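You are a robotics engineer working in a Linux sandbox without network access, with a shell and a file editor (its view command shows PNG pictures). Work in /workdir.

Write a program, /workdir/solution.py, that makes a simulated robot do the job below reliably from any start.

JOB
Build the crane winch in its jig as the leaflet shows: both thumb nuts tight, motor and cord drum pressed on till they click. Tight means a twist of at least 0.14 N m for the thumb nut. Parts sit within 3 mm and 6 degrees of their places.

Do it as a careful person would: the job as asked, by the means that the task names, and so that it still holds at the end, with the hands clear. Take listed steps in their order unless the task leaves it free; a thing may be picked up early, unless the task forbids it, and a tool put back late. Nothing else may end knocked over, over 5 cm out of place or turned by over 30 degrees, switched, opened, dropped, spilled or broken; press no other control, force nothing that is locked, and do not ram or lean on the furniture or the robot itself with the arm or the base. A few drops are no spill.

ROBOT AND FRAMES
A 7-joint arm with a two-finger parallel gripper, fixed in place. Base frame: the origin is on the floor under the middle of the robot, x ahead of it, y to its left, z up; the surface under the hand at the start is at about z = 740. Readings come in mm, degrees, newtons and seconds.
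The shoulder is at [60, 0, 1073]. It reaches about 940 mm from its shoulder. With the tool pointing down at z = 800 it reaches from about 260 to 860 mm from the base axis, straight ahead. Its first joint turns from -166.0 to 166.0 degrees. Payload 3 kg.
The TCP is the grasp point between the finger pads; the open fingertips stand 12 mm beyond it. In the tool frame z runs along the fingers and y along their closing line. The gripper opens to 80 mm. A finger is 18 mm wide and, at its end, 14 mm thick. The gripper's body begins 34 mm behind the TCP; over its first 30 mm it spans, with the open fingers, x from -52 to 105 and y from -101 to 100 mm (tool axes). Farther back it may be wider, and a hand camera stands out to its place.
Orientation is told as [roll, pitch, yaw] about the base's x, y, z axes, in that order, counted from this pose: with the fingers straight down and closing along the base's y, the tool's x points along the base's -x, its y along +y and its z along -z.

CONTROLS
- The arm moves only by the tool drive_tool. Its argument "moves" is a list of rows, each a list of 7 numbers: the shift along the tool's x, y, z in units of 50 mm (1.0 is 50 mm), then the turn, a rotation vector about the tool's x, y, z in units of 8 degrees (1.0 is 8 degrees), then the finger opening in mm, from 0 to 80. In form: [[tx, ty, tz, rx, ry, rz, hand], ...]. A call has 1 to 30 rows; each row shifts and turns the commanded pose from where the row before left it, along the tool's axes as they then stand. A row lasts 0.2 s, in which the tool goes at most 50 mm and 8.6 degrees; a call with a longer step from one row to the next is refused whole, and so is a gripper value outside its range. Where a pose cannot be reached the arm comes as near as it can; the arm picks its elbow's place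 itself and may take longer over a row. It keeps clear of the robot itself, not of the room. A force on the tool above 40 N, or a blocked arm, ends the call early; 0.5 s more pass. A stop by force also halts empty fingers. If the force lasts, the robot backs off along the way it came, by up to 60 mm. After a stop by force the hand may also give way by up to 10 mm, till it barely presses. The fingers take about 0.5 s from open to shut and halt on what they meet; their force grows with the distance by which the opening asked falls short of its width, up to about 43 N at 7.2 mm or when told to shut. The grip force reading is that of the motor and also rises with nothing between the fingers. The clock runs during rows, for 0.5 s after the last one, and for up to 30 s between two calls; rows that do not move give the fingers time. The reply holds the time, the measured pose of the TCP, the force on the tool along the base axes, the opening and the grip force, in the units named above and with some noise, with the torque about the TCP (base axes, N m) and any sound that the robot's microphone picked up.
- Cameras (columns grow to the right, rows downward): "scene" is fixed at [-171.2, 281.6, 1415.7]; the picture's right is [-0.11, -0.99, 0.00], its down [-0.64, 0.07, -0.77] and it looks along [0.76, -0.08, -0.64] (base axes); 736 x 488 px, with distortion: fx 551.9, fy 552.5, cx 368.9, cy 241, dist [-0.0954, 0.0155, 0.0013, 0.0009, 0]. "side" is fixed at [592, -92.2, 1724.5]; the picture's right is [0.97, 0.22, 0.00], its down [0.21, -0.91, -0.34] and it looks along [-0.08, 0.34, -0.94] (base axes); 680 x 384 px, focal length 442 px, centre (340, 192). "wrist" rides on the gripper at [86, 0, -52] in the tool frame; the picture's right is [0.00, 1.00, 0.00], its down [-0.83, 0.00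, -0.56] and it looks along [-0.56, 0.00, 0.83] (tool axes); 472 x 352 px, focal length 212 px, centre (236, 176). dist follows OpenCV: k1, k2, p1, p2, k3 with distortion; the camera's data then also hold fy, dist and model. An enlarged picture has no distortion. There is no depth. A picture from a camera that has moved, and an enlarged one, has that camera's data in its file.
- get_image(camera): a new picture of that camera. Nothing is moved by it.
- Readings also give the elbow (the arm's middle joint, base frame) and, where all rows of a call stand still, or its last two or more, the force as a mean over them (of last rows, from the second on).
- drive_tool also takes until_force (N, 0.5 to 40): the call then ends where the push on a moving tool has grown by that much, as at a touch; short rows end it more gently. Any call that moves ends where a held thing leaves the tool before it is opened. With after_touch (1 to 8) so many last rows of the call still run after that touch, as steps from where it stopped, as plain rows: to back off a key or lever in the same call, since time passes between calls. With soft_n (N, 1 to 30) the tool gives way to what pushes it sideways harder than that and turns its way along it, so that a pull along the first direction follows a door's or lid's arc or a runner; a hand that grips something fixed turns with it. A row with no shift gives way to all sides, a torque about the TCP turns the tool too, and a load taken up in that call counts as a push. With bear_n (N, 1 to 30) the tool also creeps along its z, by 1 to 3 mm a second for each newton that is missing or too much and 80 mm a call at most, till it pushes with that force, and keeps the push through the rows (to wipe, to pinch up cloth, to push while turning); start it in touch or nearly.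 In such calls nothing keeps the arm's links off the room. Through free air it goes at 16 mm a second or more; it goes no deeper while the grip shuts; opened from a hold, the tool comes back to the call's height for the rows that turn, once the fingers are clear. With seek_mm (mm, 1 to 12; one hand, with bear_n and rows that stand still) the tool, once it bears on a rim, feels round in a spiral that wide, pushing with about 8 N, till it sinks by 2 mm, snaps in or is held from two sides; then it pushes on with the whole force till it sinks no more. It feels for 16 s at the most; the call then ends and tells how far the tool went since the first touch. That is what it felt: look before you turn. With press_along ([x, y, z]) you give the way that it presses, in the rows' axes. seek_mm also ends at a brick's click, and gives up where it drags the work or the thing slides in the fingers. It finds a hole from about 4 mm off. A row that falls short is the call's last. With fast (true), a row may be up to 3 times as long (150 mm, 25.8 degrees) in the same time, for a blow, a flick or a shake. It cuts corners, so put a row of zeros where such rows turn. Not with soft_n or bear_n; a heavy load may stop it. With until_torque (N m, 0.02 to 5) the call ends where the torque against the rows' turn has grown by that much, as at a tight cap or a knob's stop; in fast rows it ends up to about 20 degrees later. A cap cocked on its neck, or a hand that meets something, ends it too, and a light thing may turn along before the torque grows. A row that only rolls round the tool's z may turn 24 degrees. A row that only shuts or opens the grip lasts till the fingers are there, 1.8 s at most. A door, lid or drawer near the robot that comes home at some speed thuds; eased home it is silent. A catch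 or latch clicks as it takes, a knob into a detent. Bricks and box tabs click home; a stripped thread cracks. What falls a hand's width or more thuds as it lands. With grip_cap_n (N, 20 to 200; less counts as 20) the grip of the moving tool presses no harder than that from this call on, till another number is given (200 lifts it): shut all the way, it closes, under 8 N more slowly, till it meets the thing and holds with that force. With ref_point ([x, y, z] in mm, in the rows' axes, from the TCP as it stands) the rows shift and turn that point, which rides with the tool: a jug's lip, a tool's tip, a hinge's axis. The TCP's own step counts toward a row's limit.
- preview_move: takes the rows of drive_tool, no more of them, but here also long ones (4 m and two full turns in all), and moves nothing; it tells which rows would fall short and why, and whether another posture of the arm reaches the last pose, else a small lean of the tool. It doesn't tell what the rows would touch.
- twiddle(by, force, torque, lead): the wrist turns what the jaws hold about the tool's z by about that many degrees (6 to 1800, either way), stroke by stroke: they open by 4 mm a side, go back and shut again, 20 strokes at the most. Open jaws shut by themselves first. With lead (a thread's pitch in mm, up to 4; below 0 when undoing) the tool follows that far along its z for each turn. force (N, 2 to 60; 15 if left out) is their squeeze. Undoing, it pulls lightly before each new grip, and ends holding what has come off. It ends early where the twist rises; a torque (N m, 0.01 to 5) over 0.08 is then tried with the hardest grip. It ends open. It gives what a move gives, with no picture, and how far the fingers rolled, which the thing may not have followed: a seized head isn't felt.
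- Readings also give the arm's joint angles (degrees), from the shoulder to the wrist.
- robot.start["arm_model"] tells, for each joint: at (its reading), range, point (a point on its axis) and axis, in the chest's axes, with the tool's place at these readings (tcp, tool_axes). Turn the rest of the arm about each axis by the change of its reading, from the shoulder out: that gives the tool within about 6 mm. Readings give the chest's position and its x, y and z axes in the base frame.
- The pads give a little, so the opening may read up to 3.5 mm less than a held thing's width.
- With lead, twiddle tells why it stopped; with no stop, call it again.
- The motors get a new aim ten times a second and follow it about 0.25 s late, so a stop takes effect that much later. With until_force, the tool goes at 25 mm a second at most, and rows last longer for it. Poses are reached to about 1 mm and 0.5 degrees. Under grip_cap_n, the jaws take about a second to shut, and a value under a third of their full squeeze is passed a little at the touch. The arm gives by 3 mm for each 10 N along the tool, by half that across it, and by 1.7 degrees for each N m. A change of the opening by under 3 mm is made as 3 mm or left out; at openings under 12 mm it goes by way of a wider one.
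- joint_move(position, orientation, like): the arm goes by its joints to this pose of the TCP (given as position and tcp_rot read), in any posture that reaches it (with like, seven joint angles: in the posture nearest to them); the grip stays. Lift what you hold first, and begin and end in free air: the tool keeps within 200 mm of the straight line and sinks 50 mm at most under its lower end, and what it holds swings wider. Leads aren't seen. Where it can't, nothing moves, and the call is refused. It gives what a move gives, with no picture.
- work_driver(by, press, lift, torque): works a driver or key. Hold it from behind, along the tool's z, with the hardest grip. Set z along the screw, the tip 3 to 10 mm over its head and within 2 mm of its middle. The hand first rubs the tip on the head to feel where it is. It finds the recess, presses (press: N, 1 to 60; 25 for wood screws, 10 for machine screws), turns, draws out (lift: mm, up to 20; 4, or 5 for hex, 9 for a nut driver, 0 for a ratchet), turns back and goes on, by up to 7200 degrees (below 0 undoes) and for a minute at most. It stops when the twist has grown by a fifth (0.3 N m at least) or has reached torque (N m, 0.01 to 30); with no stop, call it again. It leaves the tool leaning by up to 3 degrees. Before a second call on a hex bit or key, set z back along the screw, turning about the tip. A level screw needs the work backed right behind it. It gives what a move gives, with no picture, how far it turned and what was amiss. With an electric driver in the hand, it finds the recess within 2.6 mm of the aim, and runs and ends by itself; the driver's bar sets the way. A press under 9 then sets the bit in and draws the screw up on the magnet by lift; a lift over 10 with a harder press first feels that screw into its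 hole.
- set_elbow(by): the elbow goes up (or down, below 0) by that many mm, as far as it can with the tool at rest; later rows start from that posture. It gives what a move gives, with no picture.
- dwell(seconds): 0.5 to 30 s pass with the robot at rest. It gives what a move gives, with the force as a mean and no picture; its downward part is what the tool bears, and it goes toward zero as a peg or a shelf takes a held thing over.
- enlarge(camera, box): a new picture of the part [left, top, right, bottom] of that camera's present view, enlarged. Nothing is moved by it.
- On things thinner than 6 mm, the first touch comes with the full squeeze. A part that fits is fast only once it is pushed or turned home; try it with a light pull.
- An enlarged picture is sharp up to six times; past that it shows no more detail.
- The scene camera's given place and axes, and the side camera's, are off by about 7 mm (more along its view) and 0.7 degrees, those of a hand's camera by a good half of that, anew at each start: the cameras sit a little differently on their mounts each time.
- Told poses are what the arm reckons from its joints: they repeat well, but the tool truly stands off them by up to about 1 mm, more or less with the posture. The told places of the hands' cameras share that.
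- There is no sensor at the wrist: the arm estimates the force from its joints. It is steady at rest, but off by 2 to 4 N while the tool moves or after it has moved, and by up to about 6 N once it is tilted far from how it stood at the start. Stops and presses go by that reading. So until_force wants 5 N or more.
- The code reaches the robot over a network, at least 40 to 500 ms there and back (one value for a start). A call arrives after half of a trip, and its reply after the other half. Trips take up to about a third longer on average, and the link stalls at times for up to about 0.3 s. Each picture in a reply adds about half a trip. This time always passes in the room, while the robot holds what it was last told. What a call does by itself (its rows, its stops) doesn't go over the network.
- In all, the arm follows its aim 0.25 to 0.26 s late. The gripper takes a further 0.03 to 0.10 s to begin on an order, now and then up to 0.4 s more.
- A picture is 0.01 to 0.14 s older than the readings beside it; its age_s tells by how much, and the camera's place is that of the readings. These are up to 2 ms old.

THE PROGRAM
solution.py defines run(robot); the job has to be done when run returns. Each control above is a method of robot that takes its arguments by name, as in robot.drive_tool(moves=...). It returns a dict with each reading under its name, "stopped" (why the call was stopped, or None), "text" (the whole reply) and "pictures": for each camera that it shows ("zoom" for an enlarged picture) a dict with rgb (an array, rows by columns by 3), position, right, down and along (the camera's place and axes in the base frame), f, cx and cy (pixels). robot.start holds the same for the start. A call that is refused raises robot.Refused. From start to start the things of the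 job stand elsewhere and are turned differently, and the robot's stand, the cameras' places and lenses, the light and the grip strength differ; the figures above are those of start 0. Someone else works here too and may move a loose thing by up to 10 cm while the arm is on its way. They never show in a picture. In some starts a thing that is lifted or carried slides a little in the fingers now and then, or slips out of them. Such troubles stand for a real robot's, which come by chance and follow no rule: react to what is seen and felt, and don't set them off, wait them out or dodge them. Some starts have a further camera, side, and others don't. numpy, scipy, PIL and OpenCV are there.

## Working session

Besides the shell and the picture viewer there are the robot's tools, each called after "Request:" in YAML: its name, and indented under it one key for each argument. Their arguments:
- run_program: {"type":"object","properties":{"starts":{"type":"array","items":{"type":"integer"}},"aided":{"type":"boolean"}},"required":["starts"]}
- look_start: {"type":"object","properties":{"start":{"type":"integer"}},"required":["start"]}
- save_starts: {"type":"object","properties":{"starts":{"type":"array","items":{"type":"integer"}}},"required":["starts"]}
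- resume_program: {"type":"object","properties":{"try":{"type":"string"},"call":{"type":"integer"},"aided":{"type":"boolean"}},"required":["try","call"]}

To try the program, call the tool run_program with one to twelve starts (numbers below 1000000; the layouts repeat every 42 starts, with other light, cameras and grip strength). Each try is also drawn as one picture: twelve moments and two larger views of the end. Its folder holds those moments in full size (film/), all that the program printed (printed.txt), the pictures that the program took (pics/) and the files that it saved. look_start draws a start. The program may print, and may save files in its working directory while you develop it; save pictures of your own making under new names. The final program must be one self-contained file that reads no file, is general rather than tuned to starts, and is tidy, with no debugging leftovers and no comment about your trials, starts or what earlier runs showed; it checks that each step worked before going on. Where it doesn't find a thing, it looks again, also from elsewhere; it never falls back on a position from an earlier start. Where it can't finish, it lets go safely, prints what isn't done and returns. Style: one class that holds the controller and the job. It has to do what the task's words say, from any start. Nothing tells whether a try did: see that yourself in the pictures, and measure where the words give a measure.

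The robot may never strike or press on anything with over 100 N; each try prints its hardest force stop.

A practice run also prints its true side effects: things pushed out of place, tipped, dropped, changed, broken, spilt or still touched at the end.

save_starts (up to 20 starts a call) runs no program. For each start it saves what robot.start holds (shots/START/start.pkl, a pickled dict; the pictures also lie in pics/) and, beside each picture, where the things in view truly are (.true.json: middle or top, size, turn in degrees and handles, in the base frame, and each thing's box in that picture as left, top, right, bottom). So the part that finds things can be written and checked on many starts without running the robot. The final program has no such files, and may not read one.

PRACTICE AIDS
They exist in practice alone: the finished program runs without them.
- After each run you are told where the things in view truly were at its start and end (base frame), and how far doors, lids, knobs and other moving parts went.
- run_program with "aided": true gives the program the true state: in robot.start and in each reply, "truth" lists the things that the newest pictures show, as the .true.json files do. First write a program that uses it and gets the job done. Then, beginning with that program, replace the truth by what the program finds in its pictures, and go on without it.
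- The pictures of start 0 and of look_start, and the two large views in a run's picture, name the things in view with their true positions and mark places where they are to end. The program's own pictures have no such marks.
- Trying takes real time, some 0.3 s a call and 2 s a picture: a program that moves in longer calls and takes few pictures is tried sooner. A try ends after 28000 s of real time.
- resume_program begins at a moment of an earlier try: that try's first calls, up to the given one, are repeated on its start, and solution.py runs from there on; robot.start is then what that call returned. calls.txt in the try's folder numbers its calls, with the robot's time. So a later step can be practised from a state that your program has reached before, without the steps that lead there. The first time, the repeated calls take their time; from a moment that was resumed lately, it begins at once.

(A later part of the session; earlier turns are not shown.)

```bash
cd /workdir && cat src/a_geo.py src/b_parts.py
```

```text
"""Builds the crane winch in its jig.

Parts are spotted by colour, measured by fitting their edges in the wrist camera's pictures,
and set in place by touch. Lengths are in mm, angles in degrees, poses are 4 x 4 matrices.
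The hand's frame has its origin at the TCP, z up the fingers and y along their closing line;
the wrist camera looks along its x.
"""
from collections import namedtuple
from itertools import product

import cv2
import numpy as np
from numpy.linalg import inv, norm
from scipy.optimize import least_squares
from scipy.spatial.transform import Rotation

Box = namedtuple("Box", "x0 x1 y0 y1 z0 z1 edges", defaults=["tbv"])
Rod = namedtuple("Rod", "x y r z0 z1 edges teeth tip flat", defaults=["tbv", 0, 0, 99])
Picture = namedtuple("Picture", "camera f centre image hand width")
Grip = namedtuple("Grip", "x tip yaws width cost", defaults=[0])


def twist(v):
    """The pose made of a shift v[:3] and a rotation vector v[3:]."""
    pose = np.eye(4)
    pose[:3, :3] = Rotation.from_rotvec(np.radians(v[3:6])).as_matrix()
    pose[:3, 3] = v[:3]
    return pose


def untwist(pose):
    return np.r_[pose[:3, 3], np.degrees(Rotation.from_matrix(pose[:3, :3]).as_rotvec())]


def frame(x=0.0, y=0.0, z=0.0, yaw=0.0):
    return twist([x, y, z, 0.0, 0.0, yaw])


def lean(pitch, roll=0.0):
    return twist([0.0, 0.0, 0.0, roll, pitch, 0.0])


def raised(pose, by):
    return frame(z=by) @ pose


def apply(pose, points):
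    return np.asarray(points, float) @ pose[:3, :3].T + pose[:3, 3]


def wrap(angle):
    return (angle + 180) % 360 - 180


def yaw_of(pose):
    return np.degrees(np.arctan2(pose[1, 0] - pose[0, 1], pose[0, 0] + pose[1, 1]))


def tilt_of(pose):
    return np.degrees(np.arccos(np.clip(pose[2, 2], -1, 1)))


def ring(x, y, r, z):
    return Rod(x, y, r, z, z, "t")


def outline(shape, step, eye=None):
    """Points and directions along the top (t), bottom (b) and upright (v) edges of a shape."""
    points, along = [], []

    def line(a, b):
        a, b = np.array(a, float), np.array(b, float)
        length = norm(b - a)
        trim = min(0.2, 2.0 / length)
        s = np.linspace(trim, 1 - trim, int(min(length / step, 40)) + 2)
        points.append(a + s[:, None] * (b - a))
        along.append(np.tile((b - a) / length, (len(s), 1)))

    for s in shape:
        levels = [z for z, key in ((s.z1, "t"), (s.z0, "b")) if key in s.edges or eye is None]
        if isinstance(s, Box):
            corners = [(s.x0, s.y0), (s.x1, s.y0), (s.x1, s.y1), (s.x0, s.y1)]
            for a, b in zip(corners, corners[1:] + corners[:1]):
                for z in levels:
                    line((*a, z), (*b, z))
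                if "v" in s.edges:
                    line((*a, s.z0), (*a, s.z1))
            continue
        if s.teeth:
            a = (np.arange(s.teeth)[:, None] + (-0.14, 0.14, 0.33, 0.67)).ravel() * 2 * np.pi / s.teeth
            r = np.tile((s.tip, s.tip, s.r, s.r), s.teeth)
            for z, every in ((s.z1, 1), (s.z0, 4)):
                corners = np.c_[s.x + r * np.cos(a), s.y + r * np.sin(a), np.full(len(a), z)]
                sides = (np.roll(corners, -1, 0) - corners)[::every]
                points.append(corners[::every] + sides / 2)
                along.append(sides / norm(sides, axis=1, keepdims=True))
            continue
        a = np.linspace(0, 2 * np.pi, int(np.clip(2 * np.pi * s.r / step, 12, 120)), endpoint=False)
        y = np.clip(s.r * np.sin(a), -s.flat, s.flat)
        for z in levels:
            points.append(np.c_[s.x + s.r * np.cos(a), s.y + y, np.full(len(a), z)])
            along.append(np.c_[-np.sin(a), np.cos(a) * (np.abs(y) < s.flat), np.zeros(len(a))])
        if "v" not in s.edges:
            continue
        sides = np.arange(4) * np.pi / 2
        if eye is not None:
            dx, dy = eye[0] - s.x, eye[1] - s.y
            if np.hypot(dx, dy) < 2 * s.r:
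                continue
            sides = np.arctan2(dy, dx) + np.array([-1, 1]) * np.arccos(s.r / np.hypot(dx, dy))
        for b in sides:
            y = np.clip(s.r * np.sin(b), -s.flat, s.flat)
            foot = (s.x + np.sign(np.cos(b)) * np.sqrt(max(s.r ** 2 - y ** 2, 0)), s.y + y)
            line((*foot, s.z0), (*foot, s.z1))
    return np.vstack(points), np.vstack(along)


def hidden(shape, eye, points, grow):
    """Tells which points the shape, grown by so many mm, hides from the eye."""
    ray = eye - points
    ray[np.abs(ray) < 1e-9] = 1e-9
    out = np.zeros(len(points), bool)
    for s in shape:
        if s.z1 == s.z0:
            continue
        slabs = [(2, s.z0, s.z1)]
        near, far = np.zeros(len(points)), np.ones(len(points))
        if isinstance(s, Box):
            slabs += [(0, s.x0, s.x1), (1, s.y0, s.y1)]
        else:
            slabs.append((1, s.y - s.flat, s.y + s.flat))
            o = points[:, :2] - (s.x, s.y)
            a, b = (ray[:, :2] ** 2).sum(1), (o * ray[:, :2]).sum(1)
            root = np.sqrt(np.maximum(b * b - a * ((o ** 2).sum(1) - (s.r + grow) ** 2), 0))
            near, far = np.maximum(near, (-b - root) / a), np.minimum(far, (-b + root) / a)
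        for k, low, high in slabs:
            t0, t1 = (low - grow - points[:, k]) / ray[:, k], (high + grow - points[:, k]) / ray[:, k]
            near, far = np.maximum(near, np.minimum(t0, t1)), np.minimum(far, np.maximum(t0, t1))
        out |= near < far
    return out


def distance(shape, points):
    """How far the nearest point is from the shape; below zero where it is inside."""
    nearest = np.inf
    for s in shape:
        up = np.abs(points[:, 2] - (s.z0 + s.z1) / 2) - (s.z1 - s.z0) / 2
        if isinstance(s, Box):
            out = np.c_[np.abs(points[:, 0] - (s.x0 + s.x1) / 2) - (s.x1 - s.x0) / 2,
                        np.abs(points[:, 1] - (s.y0 + s.y1) / 2) - (s.y1 - s.y0) / 2, up]
        else:
            out = np.c_[np.hypot(points[:, 0] - s.x, points[:, 1] - s.y) - s.r, up]
        gaps = norm(np.maximum(out, 0), axis=1) + np.minimum(out.max(1), 0)
        nearest = min(nearest, gaps.min(initial=np.inf))
    return nearest


def mirrored(*boxes):
    """The boxes and their mirror images across y = 0."""
    return [b for box in boxes for b in (box, box._replace(y0=-box.y1, y1=-box.y0))]


def fingers(width, bulge=0.0):
    half = width / 2
    return mirrored(Box(-9, 9, half - bulge, half + 14.5, -12, 9), Box(-10.5, 10.5, half + 1, half + 27, 8, 40))


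def shaft(length):
    return [Rod(0, 0, 2, 0.7, length - 0.7), Rod(0, 0, 1.3, 0, length, "t")]


def gear(teeth, root, tip, z0, z1):
    return [Rod(0, 0, root, z0, z1, "", teeth, tip), Rod(0, 0, 4.5, 0, 19.7), ring(0, 0, 2.15, 19.7)]


# The hand without its fingers: palm, connector, camera and wrist.
PALM = [Box(-26, 26, -101, 101, 34, 100), Box(22, 52, -22, 22, 42, 100), Box(-110, -74, -20, 20, 40, 90),
        Box(-90, 0, -25, 25, 60, 100), Rod(0, 0, 60, 100, 330)]
MOUNT = frame(-86.38, 0, 51.0) @ lean(-34.22) @ frame(yaw=90) @ lean(0, 180)
VIEW = np.array([472, 352])
FOCUS = 211.7
SHOULDER = np.array([60.0, 0.0, 1073.0])
TOOL_AXES = np.array([-1, 1, -1, -1, 1, -1])
TABLE = 740.0

BOSSES = (-20, 4, 30)
STUDS = (-67, 67)
SOCKET = -40.6
SHAPES = {
    "jig": [Box(-99.8, 99.8, -45.8, 45.8, 0, 10, "t"), Box(76.9, 82.3, -20, 20, 10, 17),
            *mirrored(Box(56.2, 72.2, 28.7, 34.1, 10, 17), Box(-72.2, -56.2, 28.7, 34.1, 10, 17),
                      Box(-82.3, -76.9, 8, 24, 10, 17))],
    "tray": [Box(-99.7, 99.7, -47.8, 47.8, 0, 6, "tb"), Rod(68, 27.5, 9.8, 6, 16.4),
             *(Rod(x, 30.5, 5.9, 6, 16.4) for x in (-75, -30, 15))],
    "case": [Box(-76.1, 76.1, -28, 28, 0, 3.2, "b"), Box(-73.6, 73.6, -25.5, 25.5, 0, 3.2, "t"),
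             *mirrored(Box(-76.1, 76.1, 25.5, 28, 0, 13, "t")),
             Box(-76.1, -73.6, -28, 28, 0, 13, "t"), Box(73.6, 76.1, -28, 28, 0, 13, "t"),
             Box(-86, -76.1, -6.5, 6.5, 0, 4.2),
             *(s for x in BOSSES for s in (Rod(x, 0, 5.8, 3.2, 11.8), ring(x, 0, 2.1, 11.8))),
             *(s for x in STUDS for s in (Rod(x, 0, 5.6, 3.2, 32.7), Rod(x, 0, 2.5, 32.7, 45.8, "tv")))],
    "bridge": [Box(-76.1, 76.1, -17.1, 17.1, 0, 3, "tb"), ring(SOCKET, 0, 4.1, 3),
               *mirrored(Box(-26, 10, 14.6, 17.1, 3, 12.3, "tv"), Box(-51.3, -29.9, 8.2, 10, 3, 13, "tb")),
               Box(-53.1, -51.3, -10, 10, 3, 13), Box(-29.9, -28.1, -10, 10, 3, 13),
               *(ring(x, 0, 2.25, 3) for x in BOSSES), *(ring(x, 0, 2.8, 3) for x in STUDS)],
    "left shaft": shaft(35),
    "middle shaft": shaft(35),
    "long shaft": shaft(58),
    "red gear": gear(40, 19.0, 21.05, 3.05, 7.6),
    "green gear": gear(36, 17.0, 19.05, 9.1, 13.6),
    "white gear": gear(56, 17.5, 18.8, 14.9, 19.45),
    "left nut": [Rod(0, 0, 6, 0.5, 5.2, "bv"), Rod(0, 0, 9.4, 5.2, 14, "", 24, 10.17), ring(0, 0, 2.77, 14)],
    "motor": [Rod(0, 0, 10, 8, 33.2, flat=7.7), Rod(0, 0, 4.9, 33.2, 35.4, "t"), ring(0, 0, 1, 36.7),
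              Rod(0, 0, 3.5, 0, 8, "v")],
    "spacer": [Rod(0, 0, 7, 0.2, 7.9), ring(0, 0, 2.25, 7.9)],
    "drum": [Rod(0, 0, 15, 0, 3), Rod(0, 0, 10.7, 3, 16.8, "bv"), Rod(0, 0, 15, 16.8, 20),
             ring(0, 0, 7.1, 20), Rod(0, 0, 5, 20, 24, "t")],
}
SHAPES["right nut"] = SHAPES["left nut"]
CLOUDS = {name: outline(shape, 4)[0] for name, shape in SHAPES.items()}
LEAFLET_SLOPE = np.tan(np.radians(28))

# Colours as log(R/G), log(B/G) and log brightness, all relative to the green mat.
MAT_TINT = (-0.22, -0.19)
COLOURS = {"mat": (0, 0, 0), "yellow": (0.5, -1.3, 0.2), "brass": (0.42, -0.66, 0.2), "orange": (0.8, -0.6, 0.1),
           "red": (1.4, 0, -0.2), "green": (-0.7, -0.5, -0.2), "blue": (-0.29, 0.73, -0.2),
           "grey": (0.24, 0.15, 0.3), "black": (0.24, 0.15, -1.07)}

# How things look on the mat: colour, half length, half width, height of what is seen.
LOOKS = {"jig": ("grey", 100, 46, 8), "tray": ("black", 100, 48, 5), "case": ("yellow", 77, 29, 8),
         "bridge": ("yellow", 76, 17, 3), "drum": ("blue", 15, 15, 15), "spacer": ("orange", 6, 6, 5),
         "left nut": ("brass", 9, 9, 10), "right nut": ("brass", 9, 9, 10)}

TRAY_SLOTS = {"left shaft": frame(15, 30.5, 6), "middle shaft": frame(-30, 30.5, 6),
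              "long shaft": frame(-75, 30.5, 6), "red gear": frame(0, -20, 6), "green gear": frame(65, -20, 6),
              "white gear": frame(-65, -20, 6), "motor": frame(68, 27.5, 8)}

# The steps in the leaflet's order: each part's seat in the case (the case's is in the jig), how far above
# its seat it first meets something, and how far above it may stay under a light push.
SEATS = {"case": (frame(0, 0, 10), 7, 2), "left shaft": (frame(-20, 0, 3.2), 8.6, 2),
         "middle shaft": (frame(4, 0, 3.2), 8.6, 2), "long shaft": (frame(30, 0, 3.2), 8.6, 2),
         "red gear": (frame(30, 0, 11.8), 49.4, 2), "green gear": (frame(4, 0, 11.8), 26.4, 2),
         "white gear": (frame(-20, 0, 11.8), 26.4, 2), "bridge": (frame(0, 0, 32.7), 28.5, 2.5),
         "left nut": (frame(-67, 0, 35.7), 10.1, 7.5), "right nut": (frame(67, 0, 35.7), 10.1, 7.5),
         "motor": (frame(SOCKET, 0, 27.7), 10.5, 5), "spacer": (frame(30, 0, 35.7), 25.5, 2.5),
         "drum": (frame(30, 0, 45), 16.2, 5)}
STROKE = 200
PITCH = 0.8
TIGHT = 0.14
KEYED = ("case", "bridge", "motor")
PRESSED = ("motor", "drum")
NUTS = ("left nut", "right nut")
PECKS = ((0, 0), (0.9, 0), (-0.9, 0), (0, 0.9), (0, -0.9), (0, 0), (1.9, 0), (-1.9, 0), (1.1, 1.2), (-1.1, -1.2),
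         (1.1, -1.2), (-1.1, 1.2), (3, 0), (-3, 0))
AXLES = {"red gear": "long shaft", "green gear": "middle shaft", "white gear": "left shaft", "bridge": "long shaft",
         "spacer": "long shaft", "drum": "long shaft"}

# Grips: where along the part, the fingertips' height over its foot, the hand's yaws, the width held.
ANY_YAW = range(0, 360, 15)
GRIPS = {"case": [Grip(0, 4, (0, 180), 56), Grip(-67, 17, ANY_YAW, 11.2, 8), Grip(67, 17, ANY_YAW, 11.2, 8)],
         "left shaft": [Grip(0, 22, ANY_YAW, 4)], "middle shaft": [Grip(0, 22, ANY_YAW, 4)],
         "long shaft": [Grip(0, 40, ANY_YAW, 4)], "red gear": [Grip(0, 10, ANY_YAW, 9)],
         "green gear": [Grip(0, 7, ANY_YAW, 35)], "white gear": [Grip(0, 14, ANY_YAW, 35)],
         "bridge": [Grip(-7, 3.5, (0, 180), 34.2), Grip(SOCKET, 5, (90, 270), 25, 8)],
         "left nut": [Grip(0, 7, ANY_YAW, 19.7)], "right nut": [Grip(0, 7, ANY_YAW, 19.7)],
         "motor": [Grip(0, 21, (0, 180), 15.2)], "spacer": [Grip(0, 2.7, ANY_YAW, 14)],
         "drum": [Grip(0, 2, ANY_YAW, 30)]}
```

```bash
cd /workdir && cat src/c_arm.py src/d_vision.py
```

```text
class WinchBuilder:
    def __init__(self, robot):
        self.robot = robot
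        self.random = np.random.default_rng(0)
        self.mount_error = np.eye(4)
        self.floor = self.spare = frame(z=TABLE)
        self.leaflet = np.zeros((0, 3))
        self.pose = {}
        self.on_tray = list(TRAY_SLOTS)
        self.built = []
        self.held = None
        self.taken = self.in_hand = np.eye(4)
        self.opening = 80.0
        self.grip_width = 0.0
        self.clicked = False
        self.read(robot.start)
        self.aim = self.hand

    # ------------------------------------------------------------------ the arm

    def read(self, reply):
        self.hand = frame(*reply["position"])
        self.hand[:3, :3] = Rotation.from_euler("xyz", reply["tcp_rot"], degrees=True).as_matrix()
        self.width = reply["width"]
        self.torque = reply["torque"][2]
        self.clicked |= any(sound in str(reply.get("heard")) for sound in ("click", "snap"))
        return reply

    @staticmethod
    def azimuth(hand):
        return np.degrees(np.arctan2(hand[1, 3] - SHOULDER[1], hand[0, 3] - SHOULDER[0]))

    def wrist(self, hand):
        """The last joint's angle from the middle of its range."""
        return wrap(self.azimuth(hand) - yaw_of(hand) + 45)

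    def strain(self, hand):
        """The cost of a pose for the arm: small where it is easy, infinite where it is out of reach."""
        flange = apply(hand, (0, 0, 207)) - SHOULDER
        out = flange - hand[:3, 2] * (flange @ hand[:3, 2])
        stretch, turn = norm(flange - 88 * out / norm(out)), abs(self.wrist(hand))
        if stretch > 710 or turn > 142 or np.hypot(*flange[:2]) < 215:
            return np.inf
        return (max(stretch - 675, 0) / 15) ** 2 + (max(turn - 110, 0) / 20) ** 2

    def line(self, start, goal, step):
        """Poses from start to goal, turning the way that keeps the wrist within its range."""
        turn = wrap(self.azimuth(goal) - self.azimuth(start)) - self.wrist(goal) + self.wrist(start)
        first, last = (untwist(frame(yaw=-yaw_of(start) - t) @ p)[3:] for t, p in ((0, start), (turn, goal)))
        shift = goal[:3, 3] - start[:3, 3]
        count = int(max(1, np.ceil(norm(shift) / step), np.ceil((abs(turn) + norm(last - first)) / 8)))
        return [frame(*(start[:3, 3] + k * shift), yaw_of(start) + k * turn)
                @ twist([0, 0, 0, *(first + k * (last - first))]) for k in np.arange(1, count + 1) / count]

    def row(self, motion):
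        return [*map(float, motion * TOOL_AXES / (50, 50, 50, 8, 8, 8)), float(self.opening)]

    def run_rows(self, rows, goal, **options):
        """Runs rows that lead to the goal. Tells whether they got through without a stop."""
        stopped = any(self.read(self.robot.drive_tool(moves=rows[k:k + 30], **options))["stopped"]
                      for k in range(0, len(rows), 30))
        miss = untwist(inv(goal) @ self.hand)
        self.aim = self.hand if stopped or norm(miss[:3]) > 2 or norm(miss[3:]) > 1 else goal
        return not stopped

    def drive(self, *goals, step=40.0, rest=2, **options):
        """Goes through the goals in straight lines. Tells whether it got through without a stop."""
        poses = [self.aim]
        for goal in goals:
            poses += self.line(poses[-1], goal, step)
        poses += poses[-1:] * rest
        return self.run_rows([self.row(untwist(inv(a) @ b)) for a, b in zip(poses, poses[1:])], poses[-1], **options)

    def touch(self, *goals, force=6.0, step=1.5):
        """Goes slowly through the goals. Tells whether it met something."""
        return not self.drive(*goals, step=step, rest=1, until_force=force)

    def settle(self, target, offset, within):
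        """Brings a point of the hand over the target; a short hop frees the joints from their friction."""
        for _ in range(2):
            miss = (target - apply(self.hand, offset))[:2]
            if norm(miss) < within:
                return
            goal = frame(*miss) @ self.aim
            self.drive(raised(goal, 4), goal, step=2)

    def set_fingers(self, opening):
        self.opening = float(np.clip(opening, 0, 80))
        self.drive(rest=3)

    # ------------------------------------------------------------------ keeping clear of things

    def obstacles(self, *but):
        names = [name for name in self.pose if name != self.held and name not in but]
        return np.vstack([self.leaflet, *map(self.points_of, names)])

    def clearance(self, hand, opening, points):
        """The gap between the hand and the points, or between its body and the table."""
        near = points[norm(points[:, :2] - hand[:2, 3], axis=1) < 170 + 5 * tilt_of(hand)]
        corners = [c for box in PALM[:3] for c in product(box[0:2], box[2:4], box[4:5])]
        return min(distance(PALM + fingers(opening), apply(inv(hand), near)),
                   apply(hand, corners)[:, 2].min() - self.floor[2, 3])

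    def travel(self, goal):
        """Goes up, across and down, no higher than it takes to pass over everything."""
        points = self.obstacles()
        opening = self.width if self.held else max(self.width, self.opening)

        def clear(hand):
            load = distance(SHAPES[self.held], apply(inv(hand @ self.in_hand), points)) if self.held else np.inf
            return min(self.clearance(hand, opening, points), load) > 9

        height = max(self.aim[2, 3], goal[2, 3])
        route = [raised(self.aim, height - self.aim[2, 3]), raised(goal, height - goal[2, 3])]
        for _ in range(20):
            if all(map(clear, self.line(*route, 15))):
                break
            route = [raised(pose, 10) for pose in route]
        ends = [self.aim, *route, goal]
        goals = [b for a, b in zip(ends, ends[1:]) if norm(a - b) > 1e-6]
        arrived = self.drive(*goals, step=25 if self.held else 40)
        if arrived and self.aim is self.hand:
            arrived = self.drive(goal, step=20)
        return arrived and norm(goal[:3, 3] - self.hand[:3, 3]) < 10

    # ------------------------------------------------------------------ pictures

    def picture(self, points=None):
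        """A wrist picture, enlarged about these points where some are given."""
        low, size = np.zeros(2), VIEW * 1.0
        if points is not None:
            seen = apply(inv(self.hand @ MOUNT @ self.mount_error), points)
            uv = np.clip(VIEW / 2 + FOCUS * seen[:, :2] / np.maximum(seen[:, 2:], 10), 0, VIEW)
            size = VIEW * np.clip(((np.ptp(uv, axis=0) + 30) / VIEW).max(), 1 / 5, 1)
            low = np.clip((uv.min(0) + uv.max(0) - size) / 2, 0, VIEW - size)
        reply = self.robot.enlarge(camera="wrist", box=[float(v) for v in (*low, *(low + size))])
        return self.develop(reply["pictures"]["zoom"])

    def develop(self, shot):
        camera = np.eye(4)
        camera[:3, :3] = Rotation.from_matrix(np.c_[shot["right"], shot["down"], shot["along"]]).as_matrix()
        camera[:3, 3] = shot["position"]
        image = cv2.GaussianBlur(shot["rgb"].astype(np.float32), (0, 0), 0.8)
        return Picture(camera, shot["f"], np.array([shot["cx"], shot["cy"]]) - 0.5, image, self.hand, self.width)

    def project(self, picture, points):
        seen = apply(inv(picture.camera @ self.mount_error), points)
        return picture.centre + picture.f * seen[:, :2] / np.maximum(seen[:, 2:], 1)

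    def points_of(self, name):
        return apply(self.pose[name], CLOUDS[name])

    # ------------------------------------------------------------------ spotting things by colour

    def labels(self, picture, blanked=()):
        """For each pixel the number of the nearest colour; 255 on the fingers and on blanked things."""
        log = np.log(picture.image + 4)
        tint = np.dstack([log[..., 0] - log[..., 1], log[..., 2] - log[..., 1], log.mean(2)])
        mat = np.array([*MAT_TINT, 0])
        for reach in (0.14, 0.08):
            near = norm(tint[..., :2] - mat[:2], axis=2) < reach
            if near.sum() > 500:
                mat = np.median(tint[near], axis=0)
        gaps = [(((tint - mat - colour) * (1, 1, 0.2)) ** 2).sum(2) for colour in COLOURS.values()]
        labels = np.argmin(gaps, axis=0).astype(np.uint8)
        blanks = [self.points_of(name) for name in blanked]
        if picture.width is not None:
            blanks += [apply(picture.hand, outline([box], 5)[0]) for box in fingers(picture.width, 4)]
        for points in blanks:
            hull = cv2.convexHull(np.clip(self.project(picture, points), -1e4, 1e4).astype(np.int32))
            cv2.fillConvexPoly(labels, hull, 255)
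            cv2.polylines(labels, [hull], True, 255, 3)
        return labels

    def chart(self, picture, labels, plane, cell=2.0, cells=500):
        """The labels as they lie in a plane, in a square of cells about the plane's origin."""
        ticks = (np.arange(cells) - cells / 2) * cell
        grid = np.stack([*np.meshgrid(ticks, ticks), np.zeros((cells, cells))], -1).reshape(-1, 3)
        uv = np.clip(self.project(picture, apply(plane, grid)), -10, 1e4).astype(np.float32)
        return cv2.remap(labels, uv.reshape(cells, cells, 2), None, cv2.INTER_NEAREST, borderValue=255)

    @staticmethod
    def mat_in(chart):
        """The largest patch of the mat's colour."""
        patches = cv2.morphologyEx((chart == 0).astype(np.uint8), cv2.MORPH_OPEN, np.ones((3, 3)))
        count, numbers, stats, _ = cv2.connectedComponentsWithStats(patches, connectivity=4)
        return numbers == 1 + stats[1:, cv2.CC_STAT_AREA].argmax() if count > 1 else patches > 0

    def spots(self, name, picture, blanked=()):
        """Places where a patch of the thing's colour and size lies on the mat, as (score, pose)."""
        colour, length, breadth, height = LOOKS[name]
        chart = self.chart(picture, self.labels(picture, blanked), raised(self.floor, height))
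        match = np.float32(chart == list(COLOURS).index(colour))
        inner = match - 0.5 * np.float32(chart == 0)
        outer = np.float32(chart == 0) + 0.6 * np.float32(chart == 255) - match
        gap = 2 + height / 2
        x, y = np.meshgrid(*[2.0 * np.arange(-(length + 30) // 2, (length + 30) // 2 + 1)] * 2)
        yaws = np.arange(0, 180, 4) if length > breadth else [0]
        scores = []
        for yaw in np.radians(yaws):
            u, v = x * np.cos(yaw) + y * np.sin(yaw), y * np.cos(yaw) - x * np.sin(yaw)
            out = np.maximum(abs(u) - length, abs(v) - breadth) if length > breadth else np.hypot(x, y) - length
            body, border = np.float32(out < 0), np.float32((out > gap) & (out < gap + 8))
            scores.append(cv2.filter2D(inner, -1, body / body.sum()) + cv2.filter2D(outer, -1, border / border.sum()))
        best, turn, found = np.max(scores, axis=0), np.argmax(scores, axis=0), []
        while len(found) < 4 and best.max() > 1.15:
            row, column = np.unravel_index(best.argmax(), best.shape)
            place = frame(2 * column - len(best), 2 * row - len(best), 0, yaws[turn[row, column]])
            found.append((float(best.max()), self.floor @ place))
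            cv2.circle(best, (int(column), int(row)), int(length * 0.6 + 4), 0, -1)
        return found

    # ------------------------------------------------------------------ measuring things by their edges

    def edges(self, picture, body, others, pivot):
        """The body's visible edge points: pixels, normals, and how they move with the pivot."""
        camera = picture.camera @ self.mount_error
        eye, points, ahead = camera[:3, 3], [], []
        for shape, pose in body:
            step = 5 * norm(pose[:3, 3] - eye) / picture.f
            p, along = outline(shape, step, apply(inv(pose), eye))
            points.append(apply(pose, p))
            ahead.append(apply(pose, p + 0.01 * along))
        points, ahead = np.vstack(points), np.vstack(ahead)
        uv = self.project(picture, points)
        tangent = self.project(picture, ahead) - uv
        seen = apply(inv(camera), points)
        scale = picture.f / np.maximum(seen[:, 2], 1)
        keep = (uv > 4).all(1) & (uv < VIEW - 5).all(1) & (norm(tangent, axis=1) > 0.0025 * scale)
        screens = [(*b, -0.05) for b in body] + [(*o, 0.7) for o in others]
        for shape, pose, grow in screens + [(fingers(picture.width, 0 if self.held else 1.5), picture.hand, 0.5)]:
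            keep[keep] = ~hidden(shape, apply(inv(pose), eye), apply(inv(pose), points[keep]), grow)
        points, uv, tangent, seen, scale = (a[keep] for a in (points, uv, tangent, seen, scale))
        normal = tangent[:, ::-1] * (-1, 1) / norm(tangent, axis=1, keepdims=True)
        flow = scale[:, None, None] * np.dstack([np.tile(np.eye(2), (len(uv), 1, 1)), -seen[:, :2] / seen[:, 2:]])
        local = flow @ camera[:3, :3].T @ pivot[:3, :3]
        slope = np.dstack([local, np.radians(np.cross(apply(inv(pivot), points)[:, None], local))])
        return uv, normal, slope, scale

    @staticmethod
    def edge_maps(image):
        """How clearly each pixel lies on an edge, for eight directions of the edge's normal."""
        gx, gy = (cv2.Sobel(image, -1, *order, scale=1 / 8) for order in ((1, 0), (0, 1)))
        xx, xy, yy = (gx * gx).sum(2), (gx * gy).sum(2), (gy * gy).sum(2)
        maps = []
        for a in np.arange(8) * np.pi / 8:
            power = np.float32(xx * np.cos(a) ** 2 + xy * np.sin(2 * a) + yy * np.sin(a) ** 2)
            maps.append(power / (power + 25) * (power / (xx + yy + 1e-3)) ** 3)
        return maps

    def hunt(self, picture, uv, normal, slope, spread):
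        """The shift within the spread that lays most edge points on edges, by annealed sampling."""
        chosen = self.random.permutation(len(uv))[:350]
        uv, normal, slope = uv[chosen], normal[chosen], slope[chosen] * spread
        way = np.round(np.arctan2(normal[:, 1], normal[:, 0]) * 8 / np.pi).astype(int) % 8
        maps, travel = self.edge_maps(picture.image), np.sqrt((slope ** 2).sum(1).mean(0))
        tries = self.random.normal(size=(3000, 6))
        for blur in np.geomspace(max(travel.max() / 6, 1), 1, 5):
            field = np.array([cv2.GaussianBlur(m, (0, 0), blur) for m in maps])
            at = np.clip(np.rint(uv[..., None] + slope @ tries.T), 0, VIEW[:, None] - 1).astype(np.int16)
            scores = field[way[:, None], at[:, 1], at[:, 0]].mean(0) * (1 - 0.004 * (tries ** 2).sum(1))
            best = tries[np.argsort(-scores)[:100]]
            jitter = np.minimum(1.2 * blur / np.maximum(travel, 1e-6), 0.7)
            tries = np.vstack([best, np.repeat(best, 14, 0) + jitter * self.random.normal(size=(1400, 6))])
        return best[0] * spread

    @staticmethod
    def nearest_edges(image, uv, normal, reach):
        """For each point the offset along its normal to the likeliest edge, and that edge's clarity."""
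        steps = np.arange(-np.ceil(reach) - 2, np.ceil(reach) + 2.1, 0.5)
        profile = 0
        for aside in (-1.5, 0, 1.5):
            at = (uv + aside * normal[:, ::-1] * (1, -1))[:, None] + steps[:, None] * normal[:, None]
            profile += cv2.remap(image, np.float32(at), None, cv2.INTER_CUBIC, borderMode=cv2.BORDER_REPLICATE)
        slope = norm(profile[:, 2:] - profile[:, :-2], axis=2) / 3
        left, middle, right, steps = slope[:, :-2], slope[:, 1:-1], slope[:, 2:], steps[2:-2]
        merit = (middle > left) * (middle >= right) * np.sqrt(middle) * np.exp(-(steps / reach) ** 2)
        at = np.arange(len(uv)), merit.argmax(1)
        offset = steps[at[1]] + 0.25 * (left - right)[at] / np.minimum((left - 2 * middle + right)[at], -1e-6)
        return np.where(merit[at] > 0, offset, 0), (merit[at] > 0) * middle[at] ** 2 / (middle[at] ** 2 + 25)

    def fit(self, body, pictures, spread, pivot, others=()):
        """Lays a body, a list of (shape, pose), on its edges in the pictures.

        It may shift along and turn about the pivot's axes by about the spread.
        Returns the motion and the share of its edges that were found.
        """
        spread = np.maximum(spread, 1e-4)
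        shift, motion, support = np.zeros(6), np.eye(4), 0.0
        for reach in (None, 3, 3, 2, 1.5):
            moved = [(shape, motion @ pose) for shape, pose in body]
            views = [(p, *self.edges(p, moved, others, motion @ pivot)) for p in pictures]
            views = [view for view in views if len(view[1]) >= 12]
            if not views:
                return np.eye(4), 0.0
            if reach is None:
                shift = self.hunt(*views[-1][:4], spread)
            else:
                rows = [(np.einsum("ni,nij->nj", normal, slope), min(1, 30 / len(uv)) / (0.09 + (0.12 * scale) ** 2),
                         *self.nearest_edges(p.image, uv, normal, reach)) for p, uv, normal, slope, scale in views]
                slope, trust, offset, clarity = map(np.concatenate, zip(*rows))
                step = np.zeros(6)
                for _ in range(6):
                    agree = clarity / (1 + ((offset - slope @ step) / (0.5 * reach)) ** 2) ** 2
                    weighted = slope.T * trust * agree
                    step = np.linalg.solve(weighted @ slope + np.diag(spread ** -2),
                                           weighted @ offset - shift / spread ** 2)
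                shift = shift + step
                support = float((clarity * (np.abs(offset - slope @ step) < 1)).mean())
            motion = pivot @ twist(shift) @ inv(pivot)
        return motion, support
```

```bash
cd /workdir && cat src/e_survey.py src/f_handle.py
```

```text
    # ------------------------------------------------------------------ finding things

    def overview(self, x, y=-215, yaw=90):
        """A wide picture from high over the near side of the mat."""
        view = self.floor @ frame(x, y, 270, yaw) @ lean(8)
        while self.strain(view) == np.inf and y < 0:
            y += 20
            view = self.floor @ frame(x, y, 270, yaw) @ lean(8)
        self.travel(view)
        return self.picture()

    def find_jig(self):
        """Finds the mat in the scene picture, then the jig on it; the jig gives the floor's frame."""
        scene = self.develop(self.robot.start["pictures"]["scene"])._replace(width=None)
        rows, columns = np.nonzero(self.mat_in(self.chart(scene, self.labels(scene), self.floor, 10, 300)))
        middle = frame(10 * columns.mean() - 1500, 10 * rows.mean() - 1500) if len(rows) else frame(600)
        for aside in (0, 25, -25, 50, -50, 80, -80):
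            heading = self.azimuth(middle) + aside
            self.floor = frame(*SHOULDER[:2], TABLE, heading) @ frame(570, yaw=-90)
            picture = self.overview(0, -190)
            for _, pose in self.spots("jig", picture):
                if abs(wrap(yaw_of(pose) - yaw_of(self.floor))) > 90:
                    pose = pose @ frame(yaw=180)
                motion, support = self.fit([(SHAPES["jig"], pose)], [picture], (6, 6, 0, 0, 0, 3), pose)
                if support > 0.5:
                    self.floor = self.pose["jig"] = motion @ pose
                    return
        raise RuntimeError("the jig was not found")

    def find_leaflet(self, pictures):
        """Finds the line at which the leaflet stands on the mat, and notes its leaning face."""
        charts = [self.chart(picture, self.labels(picture), self.floor) for picture in pictures]
        mat = np.any([self.mat_in(chart) for chart in charts], axis=0)
        paper = np.any([chart == list(COLOURS).index("grey") for chart in charts], axis=0) & ~mat
        rows, columns = np.nonzero(mat[:-3] & paper[3:])
        x, y = 2.0 * columns - 500, 2.0 * rows - 497
        lines = product(np.linspace(-0.4, 0.4, 81), range(70, 290, 2))
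        slope, start = max(lines, key=lambda line: (np.abs(y - line[0] * x - line[1]) < 3).sum())
        x = np.arange(-400, 400, 10)
        behind = np.clip((slope * x + start + 520) / 2, 0, 499).astype(int)
        x = x[~cv2.erode(np.uint8(mat), np.ones((5, 9)))[behind, (x + 500) // 2].astype(bool)]
        face = [(a, slope * a + start + z * LEAFLET_SLOPE, z) for a in x for z in range(0, 280, 10)]
        self.leaflet = apply(self.floor, np.reshape(face, (-1, 3)))

    def take_stock(self, pictures):
        """Notes the rough places of the loose things that the pictures show, and returns their names."""
        seen = []
        for name in LOOKS:
            if name in ("jig", self.held, *self.built):
                continue
            blanked = [n for n in self.pose if n in ("jig", "tray", *self.on_tray, *self.built) and name != "tray"]
            spots = sorted((s for p in pictures for s in self.spots(name, p, blanked)), key=lambda s: -s[0])
            if name == NUTS[1] and NUTS[0] in seen:
                spots = [s for s in spots if norm(s[1][:2, 3] - self.pose[NUTS[0]][:2, 3]) > 18]
            if spots and spots[0][0] > 1.4:
                self.note(name, spots[0][1])
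                seen.append(name)
        return seen

    def note(self, name, pose):
        if name == "tray" and abs(wrap(yaw_of(pose) - yaw_of(self.floor))) > 90:
            pose = pose @ frame(yaw=180)
        self.pose[name] = pose
        if name == "tray":
            self.pose.update({part: pose @ TRAY_SLOTS[part] for part in self.on_tray})

    def calibrate(self):
        """Feels the jig's height, then works out from views of it how the camera sits on its mount."""
        self.opening = 20
        self.travel(self.floor @ frame(0, 0, 45, 90))
        self.drive(self.floor @ frame(0, 0, 28, 90), step=6)
        if not self.touch(self.floor @ frame(0, 0, 12, 90)):
            raise RuntimeError("the jig was not felt where it was seen")
        level = self.hand[2, 3] - 22
        self.opening = 80
        self.drive(raised(self.aim, 40), rest=0)
        sights = []
        for yaw, pitch in ((0, 15), (45, 0), (90, 10), (135, 0), (180, 15)):
            self.travel(self.floor @ frame(yaw=yaw) @ frame(10 + 2 * pitch, 0, 115) @ lean(pitch))
            picture = self.picture(self.points_of("jig"))
            motion, support = self.fit([(SHAPES["jig"], self.floor)], [picture], (6, 6, 5, 0.6, 0.6, 1), self.floor)
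            if support > 0.5:
                sights.append((picture.camera, motion @ self.floor))
        if len(sights) < 3:
            raise RuntimeError("the jig could not be measured")
        marks = np.array(list(product((-80, 80), (-80, 80), (10,))))

        def misses(v):
            jig = frame(v[6], v[7], level, v[8])
            gaps = [apply(camera @ twist(v) @ inv(camera) @ seen, marks) - apply(jig, marks) for camera, seen in sights]
            return np.r_[np.ravel(gaps), v[:3] / 10, v[3:6]]

        v = least_squares(misses, np.r_[np.zeros(6), self.floor[:2, 3], yaw_of(self.floor)], loss="soft_l1").x
        self.mount_error = twist(v)
        self.floor = self.pose["jig"] = frame(v[6], v[7], level, v[8])

    def survey(self):
        self.find_jig()
        pictures = [self.overview(x) for x in (-170, 190)]
        self.find_leaflet(pictures)
        self.calibrate()
        self.find_leaflet(pictures)
        self.take_stock(pictures)

    def search(self, name):
        """Looks for a thing that is not at its noted place: first about there, then all over the mat."""
        wanted = "tray" if name in self.on_tray else name
        views = [(-170, -215), (190, -215), (0, -215), (-280, -120), (280, -120), (0, -330)]
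        if wanted in self.pose:
            views.insert(0, apply(inv(self.floor), self.pose[wanted][:3, 3])[:2] - (0, 110))
        self.opening = 80
        for x, y in views:
            if wanted in self.take_stock([self.overview(x, min(y, -100))]):
                return
        raise RuntimeError(f"the {name} was not found")

    def scenery(self, names, but=()):
        return [(SHAPES[name], self.pose[name]) for name in names if name not in but and name != self.held]

    def locate(self, name, slack):
        """Measures a resting thing that is within some mm of its noted place. Tells whether it is there."""
        if name in self.on_tray and slack > 2:
            group, pose = ["tray", *self.on_tray], self.pose["tray"]
            picture = self.picture(self.points_of("tray"))
            motion, support = self.fit(self.scenery(group), [picture], (slack, slack, 0.7, 0, 0, slack / 2), pose)
            if support < 0.3:
                return False
            self.note("tray", motion @ pose)
            slack = 1
        pose, fits = self.pose[name], []
        picture = self.picture(self.points_of(name))
        others = self.scenery(["tray", *self.on_tray] * (name in self.on_tray), but=[name])
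        for turn in (0, 180) if name in ("case", "bridge") and slack > 2 else (0,):
            start = pose @ frame(yaw=turn)
            spread = (slack, slack, 0.4 if 'shaft' in name else 1, 0, 0, 2 * slack if name in KEYED else 5)
            motion, support = self.fit([(SHAPES[name], start)], [picture], spread, start, others)
            fits.append((support, motion @ start))
        support, pose = max(fits, key=lambda f: f[0])
        if support < 0.3:
            return False
        self.pose[name] = pose
        return True

    # ------------------------------------------------------------------ picking up

    def seat(self, name):
        return self.pose["jig" if name == "case" else "case"] @ SEATS[name][0]

    def cheapest(self, options, points, comfort):
        """Of the options (cost, hand, opening, ...) the one that costs least with strain and crowding added."""
        options = [(cost + self.strain(hand) + self.strain(raised(hand, 40)) / 2
                    + abs(self.wrist(hand) - self.wrist(self.hand)) / 300, hand, *more) for cost, hand, *more in options]
        best = (np.inf,)
        for cost, hand, opening, *more in sorted(options, key=lambda option: option[0]):
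            if cost >= best[0]:
                break
            gap = self.clearance(hand, opening, points)
            cost += (max(comfort - gap, 0) / 4) ** 2 + 100 * max(1.5 - gap, 0)
            if cost < best[0]:
                best = (cost, hand, opening, *more)
        return best

    def choose_seating(self, name, in_hand):
        """The cost and the part's pose for the best way to seat a part that is held so."""
        seat, width = self.seat(name), max(grip.width for grip in GRIPS[name])
        options = []
        for yaw in (0,) if name in KEYED else ANY_YAW:
            pose = seat if name in KEYED else seat @ frame(yaw=yaw + yaw_of(in_hand))
            options.append((0.5 * np.cos(np.radians(yaw)) ** 2, pose @ inv(in_hand), width + 6, pose))
        best = self.cheapest(options, self.obstacles(name), 5)
        return best[0], best[-1] if best[0] < np.inf else seat

    def choose_grip(self, name):
        """The hand's pose, its opening and the width held, for the best grip on a resting part."""
        pose, options, seating = self.pose[name], [], {}
        for grip in GRIPS[name]:
            for yaw, pitch in product(grip.yaws, (0, 10, -10, 20, 30, 40)):
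                tip = grip.tip + 9 * abs(np.sin(np.radians(pitch)))
                hold = frame(grip.x, 0, tip, yaw) @ lean(pitch) @ frame(z=12)
                if distance(PALM, apply(inv(hold), CLOUDS[name])) < 3:
                    continue
                key = (grip, yaw * (name in KEYED), pitch)
                if key not in seating:
                    seating[key] = self.choose_seating(name, inv(hold))[0]
                for extra, play in ((0, 16), (1, 9)):
                    cost = grip.cost + seating[key] + extra + 1.5 * bool(pitch) + (pitch / 20) ** 2
                    options.append((cost, pose @ hold, grip.width + play, grip.width))
        best = self.cheapest(options, self.obstacles(name), 10)
        if best[0] > 150:
            raise RuntimeError(f"the hand cannot get at the {name}")
        return best[1:]

    def approach(self, name):
        """Brings the open hand over a part and measures it there. Returns the grip to take."""
        if name not in self.pose:
            self.search(name)
        measured = False
        for _ in range(8):
            grasp, opening, width = self.choose_grip(name)
            above = raised(grasp, self.points_of(name)[:, 2].max() + 40 - grasp[2, 3])
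            if measured and (np.abs(untwist(inv(above) @ self.hand)) < 12).all():
                return grasp, opening, width
            self.opening = opening
            self.travel(above)
            measured = self.locate(name, 5)
            if not measured:
                self.search(name)
        raise RuntimeError(f"the {name} was not found")

    def check_hold(self, picture):
        """Measures how the part lies in the fingers. Tells whether it is still there."""
        pose, fits = picture.hand @ self.taken, []
        pivot = picture.hand @ self.taken @ frame(*inv(self.taken)[:3, 3], -yaw_of(self.taken))
        for spread in ((0.3, 0.7, 0.7, 1, 0.4, 1.5), (0.05, 0.7, 3, 1, 6, 2)):
            motion, support = self.fit([(SHAPES[self.held], pose)], [picture], spread, pivot)
            fits.append((support, inv(picture.hand) @ motion @ pose))
        slid = fits[1][0] > fits[0][0] + 0.1
        support, in_hand = fits[slid]
        if support > 0.35:
            self.in_hand = in_hand
            if slid:
                self.taken = in_hand
        return support > 0.35

    def holds(self):
        return self.width > self.grip_width - 2.2

    def held_points(self):
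        return apply(self.hand @ self.in_hand, CLOUDS[self.held])

    def withdraw(self, opening):
        """Opens the fingers and takes the hand up and away."""
        self.held = None
        self.set_fingers(opening)
        self.drive(raised(self.aim, 45), step=15)

    def pick(self, name):
        """Takes a part from where it rests. Tells whether the fingers hold it."""
        grasp, self.opening, width = self.approach(name)
        hold = inv(self.pose[name]) @ grasp
        self.drive(raised(grasp, 20), step=15, rest=0)
        self.touch(grasp, force=10, step=5)
        if self.hand[2, 3] > grasp[2, 3] + 2.5 or not self.locate(name, 1):
            self.withdraw(self.opening)
            return False
        self.settle((self.pose[name] @ hold)[:3, 3], np.zeros(3), 0.9)
        opening = self.opening
        self.set_fingers(0)
        if not max(width - 4, 1.5) < self.width < width + 4:
            self.withdraw(opening)
            return False
        self.held, self.grip_width, self.clicked = name, self.width, False
        self.taken = self.in_hand = inv(self.hand) @ self.pose[name]
        if name in self.on_tray:
            self.on_tray.remove(name)
        if name == "case":
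            self.spare = self.pose[name]
        return self.drive(raised(self.aim, 25), step=5) and self.holds()
```

```bash
cd /workdir && cat src/g_seat.py src/h_job.py src/z_run.py; cat dev/mk.sh dev/whole.py dev/quick.py
```

```text
    # ------------------------------------------------------------------ setting in place

    def sight(self, name):
        """Measures both the held part and what takes it."""
        base = [part for part in ("case", "bridge") if part in self.built] or ["jig"]
        wide = self.picture(self.points_of(base[0]))
        near = self.picture(np.vstack([self.held_points(), raised(self.seat(name), SEATS[name][1] - 8)[:3, 3]]))
        self.check_hold(near)
        held = (SHAPES[name], near.hand @ self.in_hand)
        others = [held, *self.scenery(self.built, but=base)]
        spread = (0.8, 0.8, 0.6, 0.1, 0.1, 0.5)
        motion, support = self.fit(self.scenery(base), [near, wide], spread, self.pose[base[0]], others)
        if support > 0.3:
            for part in self.built or base:
                self.pose[part] = motion @ self.pose[part]
        return near

    def axle_lean(self, name, picture):
        """How far the top of the shaft that takes this part stands aside of its foot."""
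        axle = AXLES[name]
        foot, top = self.seat(axle), (0, 0, SHAPES[axle][-1].z1)
        others = [(SHAPES[name], picture.hand @ self.in_hand), *self.scenery(self.built, but=[axle])]
        motion, support = self.fit([(SHAPES[axle], foot)], [picture], (0.15, 0.15, 0, 1, 1, 0), foot, others)
        return (apply(motion @ foot, top) - apply(foot, top))[:2] * (support > 0.5)

    def gap(self, name):
        """How far the held part is above its seat."""
        return (inv(self.seat(name)) @ self.hand @ self.in_hand)[2, 3]

    def feel_about(self):
        """Presses the held part on what stops it and feels round for the hole."""
        down = [float(v) for v in -self.hand[2, :3] * TOOL_AXES[:3]]
        self.run_rows([self.row(np.zeros(6))] * 3, self.aim, bear_n=9, seek_mm=2.5, press_along=down)
        self.aim = self.hand

    def lower(self, name, aside):
        """Lowers the held part by touch, first where it stands, then toward its seat. Tells whether it went in."""
        _, entry, rest = SEATS[name]
        self.touch(raised(self.aim, entry - 5 - self.gap(name)), step=1.2)
        if self.gap(name) > entry - 2.5 and name not in NUTS:
            return False
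        home = frame(*-aside, -self.gap(name) - 4) @ self.aim
        for force in (6, 9, 12):
            self.touch(raised(home, self.aim[2, 3] - home[2, 3] - 2), home, force=force, step=2.5)
            if self.gap(name) < rest:
                return True
        self.feel_about()
        # A nut that has begun to take its thread would lift the whole case with it.
        return self.gap(name) < (entry - 1.3 if name in NUTS else rest)

    def insert(self, name):
        """Lowers the held part into its seat; where it catches on a rim, lifts it and tries a little aside."""
        entry = SEATS[name][1]
        turn = inv(self.seat(name)) @ self.choose_seating(name, self.in_hand)[1]

        def over(height, aside=(0, 0)):
            return frame(*aside, height) @ self.seat(name) @ turn @ inv(self.in_hand)

        if not self.travel(over(entry + (38 if name in AXLES else 12))) or not self.holds():
            return False
        picture = self.sight(name)
        lean_aside = self.axle_lean(name, picture) if name in AXLES and name != "bridge" else np.zeros(2)
        for peck in PECKS:
            aside = lean_aside + apply(frame(yaw=yaw_of(self.aim)), (*peck, 0))[:2]
            if self.gap(name) < entry + 2:
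                self.drive(raised(self.aim, entry + 6 - self.gap(name)), step=4, rest=0)
            self.drive(over(entry + 2.5, aside), step=6)
            if not self.holds():
                return False
            self.sight(name)
            if norm(untwist(inv(over(0)) @ self.aim)[3:]) > 1 or not entry + 1 < self.gap(name) < entry + 5:
                self.drive(over(entry + 7, aside), over(entry + 2.5, aside), step=3)
            self.settle((frame(*aside) @ self.seat(name))[:3, 3], self.in_hand[:3, 3], 0.25)
            if self.lower(name, aside):
                return self.holds()
        return False

    def press_home(self, name):
        """Presses the held part down till it clicks."""
        for force in (15, 22, 30):
            if not self.clicked:
                self.touch(raised(self.aim, -self.gap(name) - 14), force=force, step=1.5)
        return self.clicked

    def seated(self, name):
        """Looks whether a part that was let go sits in its place."""
        pose, seat = self.pose[name], self.seat(name)
        pose[2, 3] = seat[2, 3]
        spread = (0.7, 0.7, 1.5, 0.7, 0.7, 0.7 if name in KEYED else 5)
        picture = self.picture(self.points_of(name))
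        motion, support = self.fit([(SHAPES[name], pose)], [picture], spread, pose, self.scenery(self.built))
        pose = motion @ pose
        self.pose[name] = seat if name == "bridge" else pose
        return support > 0.3 and norm(pose[:3, 3] - seat[:3, 3]) < 3 and tilt_of(pose) < 5

    # ------------------------------------------------------------------ the thumb nuts

    def roll(self, angle, step=23):
        """Rows that turn the hand clockwise, seen from above, and then rest."""
        count = int(np.ceil(abs(angle) / step))
        return [self.row(np.array([0, 0, 0, 0, 0, -angle / count]))] * count + [self.row(np.zeros(6))]

    def run_down(self, axis, strokes):
        """Spins a nut down its stud with a light grip on its top, so that the fingers pass over the socket."""
        start = axis @ frame(z=23.5, yaw=self.wrist(axis) + STROKE / 2)
        self.drive(raised(self.aim, max(start[2, 3] - self.aim[2, 3], 0)), raised(start, 3), start, step=5)
        self.settle(start[:3, 3], np.zeros(3), 0.6)
        for _ in range(strokes):
            start, rows = self.aim, []
            for self.opening, angle in ((16, STROKE), (28, -STROKE)):
                rows += [self.row(np.zeros(6))] + self.roll(angle)
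            if not self.run_rows(rows, start) or self.width < 24:
                return

    def mean_torque(self):
        """Turns the hand on in small steps; a single reading of the torque is too rough."""
        readings = []
        for _ in range(6):
            self.run_rows(self.roll(5, 5), self.aim @ frame(yaw=-5))
            readings.append(self.torque)
        return np.mean(readings)

    def nip_up(self, axis):
        """Turns a nut on with the hardest grip, in short strokes beside the socket. Returns its twist."""
        start = min((axis @ frame(z=19, yaw=yaw + 15) for yaw in (0, 180)), key=lambda hand: abs(self.wrist(hand)))
        self.drive(raised(start, 4.5), start, step=5)
        idle = self.mean_torque()
        for measured in (False, False, True):
            self.drive(start)
            self.set_fingers(0)
            if self.width < 16:
                raise RuntimeError("a thumb nut is not on its stud")
            if measured:
                loaded = self.mean_torque()
            else:
                self.run_rows(self.roll(30, 5), self.aim @ frame(yaw=-30))
            self.set_fingers(28)
        log('   NIP', R(idle, 2), R(loaded, 2))
        return loaded - idle

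    def tighten(self, name):
        """Screws down the nut that was set on its stud. Tells whether it is tight."""
        axis = self.seat(name)
        axis[:2, 3] = self.pose[name][:2, 3]
        strokes = round((self.pose[name][2, 3] - axis[2, 3]) / PITCH * 360 / STROKE)
        for strokes in (strokes, 3, 3, 6, 6):
            self.run_down(axis, strokes)
            if self.nip_up(axis) > TIGHT:
                return True
        return False

    # ------------------------------------------------------------------ the job

    def put_down(self):
        """Sets the held part down on the mat, where the case lay at first."""
        name = self.held
        if self.holds():
            goal = self.spare @ frame(yaw=yaw_of(self.hand @ self.in_hand) - yaw_of(self.spare)) @ inv(self.in_hand)
            self.drive(raised(self.aim, 65), step=8)
            self.travel(raised(goal, 15))
            self.touch(raised(goal, -5), step=3)
        self.pose[name] = self.hand @ self.in_hand
        self.withdraw(max(self.width, self.grip_width) + 8)

    def mount(self, name):
        """One go at a step of the leaflet. Tells whether the part is in its place."""
        if not (self.pick(name) and self.insert(name) and (name not in PRESSED or self.press_home(name))):
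            if self.held:
                self.put_down()
            self.search(name)
            return False
        self.pose[name], self.held = self.hand @ self.in_hand, None
        if name in NUTS:
            self.set_fingers(28)
            if not self.tighten(name):
                raise RuntimeError(f"the {name} does not get tight")
        self.withdraw(self.grip_width + 9)
        return self.seated(name)

    def build(self):
        try:
            self.survey()
            for name in SEATS:
                if not any(self.mount(name) for _ in range(5)):
                    raise RuntimeError(f"the {name} does not go into its place")
                self.built.append(name)
            print("The winch is built.")
        except (RuntimeError, self.robot.Refused) as trouble:
            print(f"Stopped: {trouble}. Not done: {', '.join(name for name in SEATS if name not in self.built)}.")
            if self.held:
                self.put_down()
        self.withdraw(max(self.width, 40))


def run(robot):
    WinchBuilder(robot).build()
#!/bin/bash
# usage: mk.sh exp.py  -> solution.py = sources + hooks + experiment ; mk.sh final -> sources only
cd /workdir
if [ "$1" = final ]; then cat src/[a-z]_*.py > solution.py; else cat src/[a-y]_*.py dev/hooks.py $1 > solution.py; fi
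python -m pyflakes solution.py 2>/dev/null | grep -v 'redefinition\|imported but' ; python -m py_compile solution.py
def run(robot):
    make(robot).build()
def run(robot):
    quick_nuts()
    make(robot).build()
```

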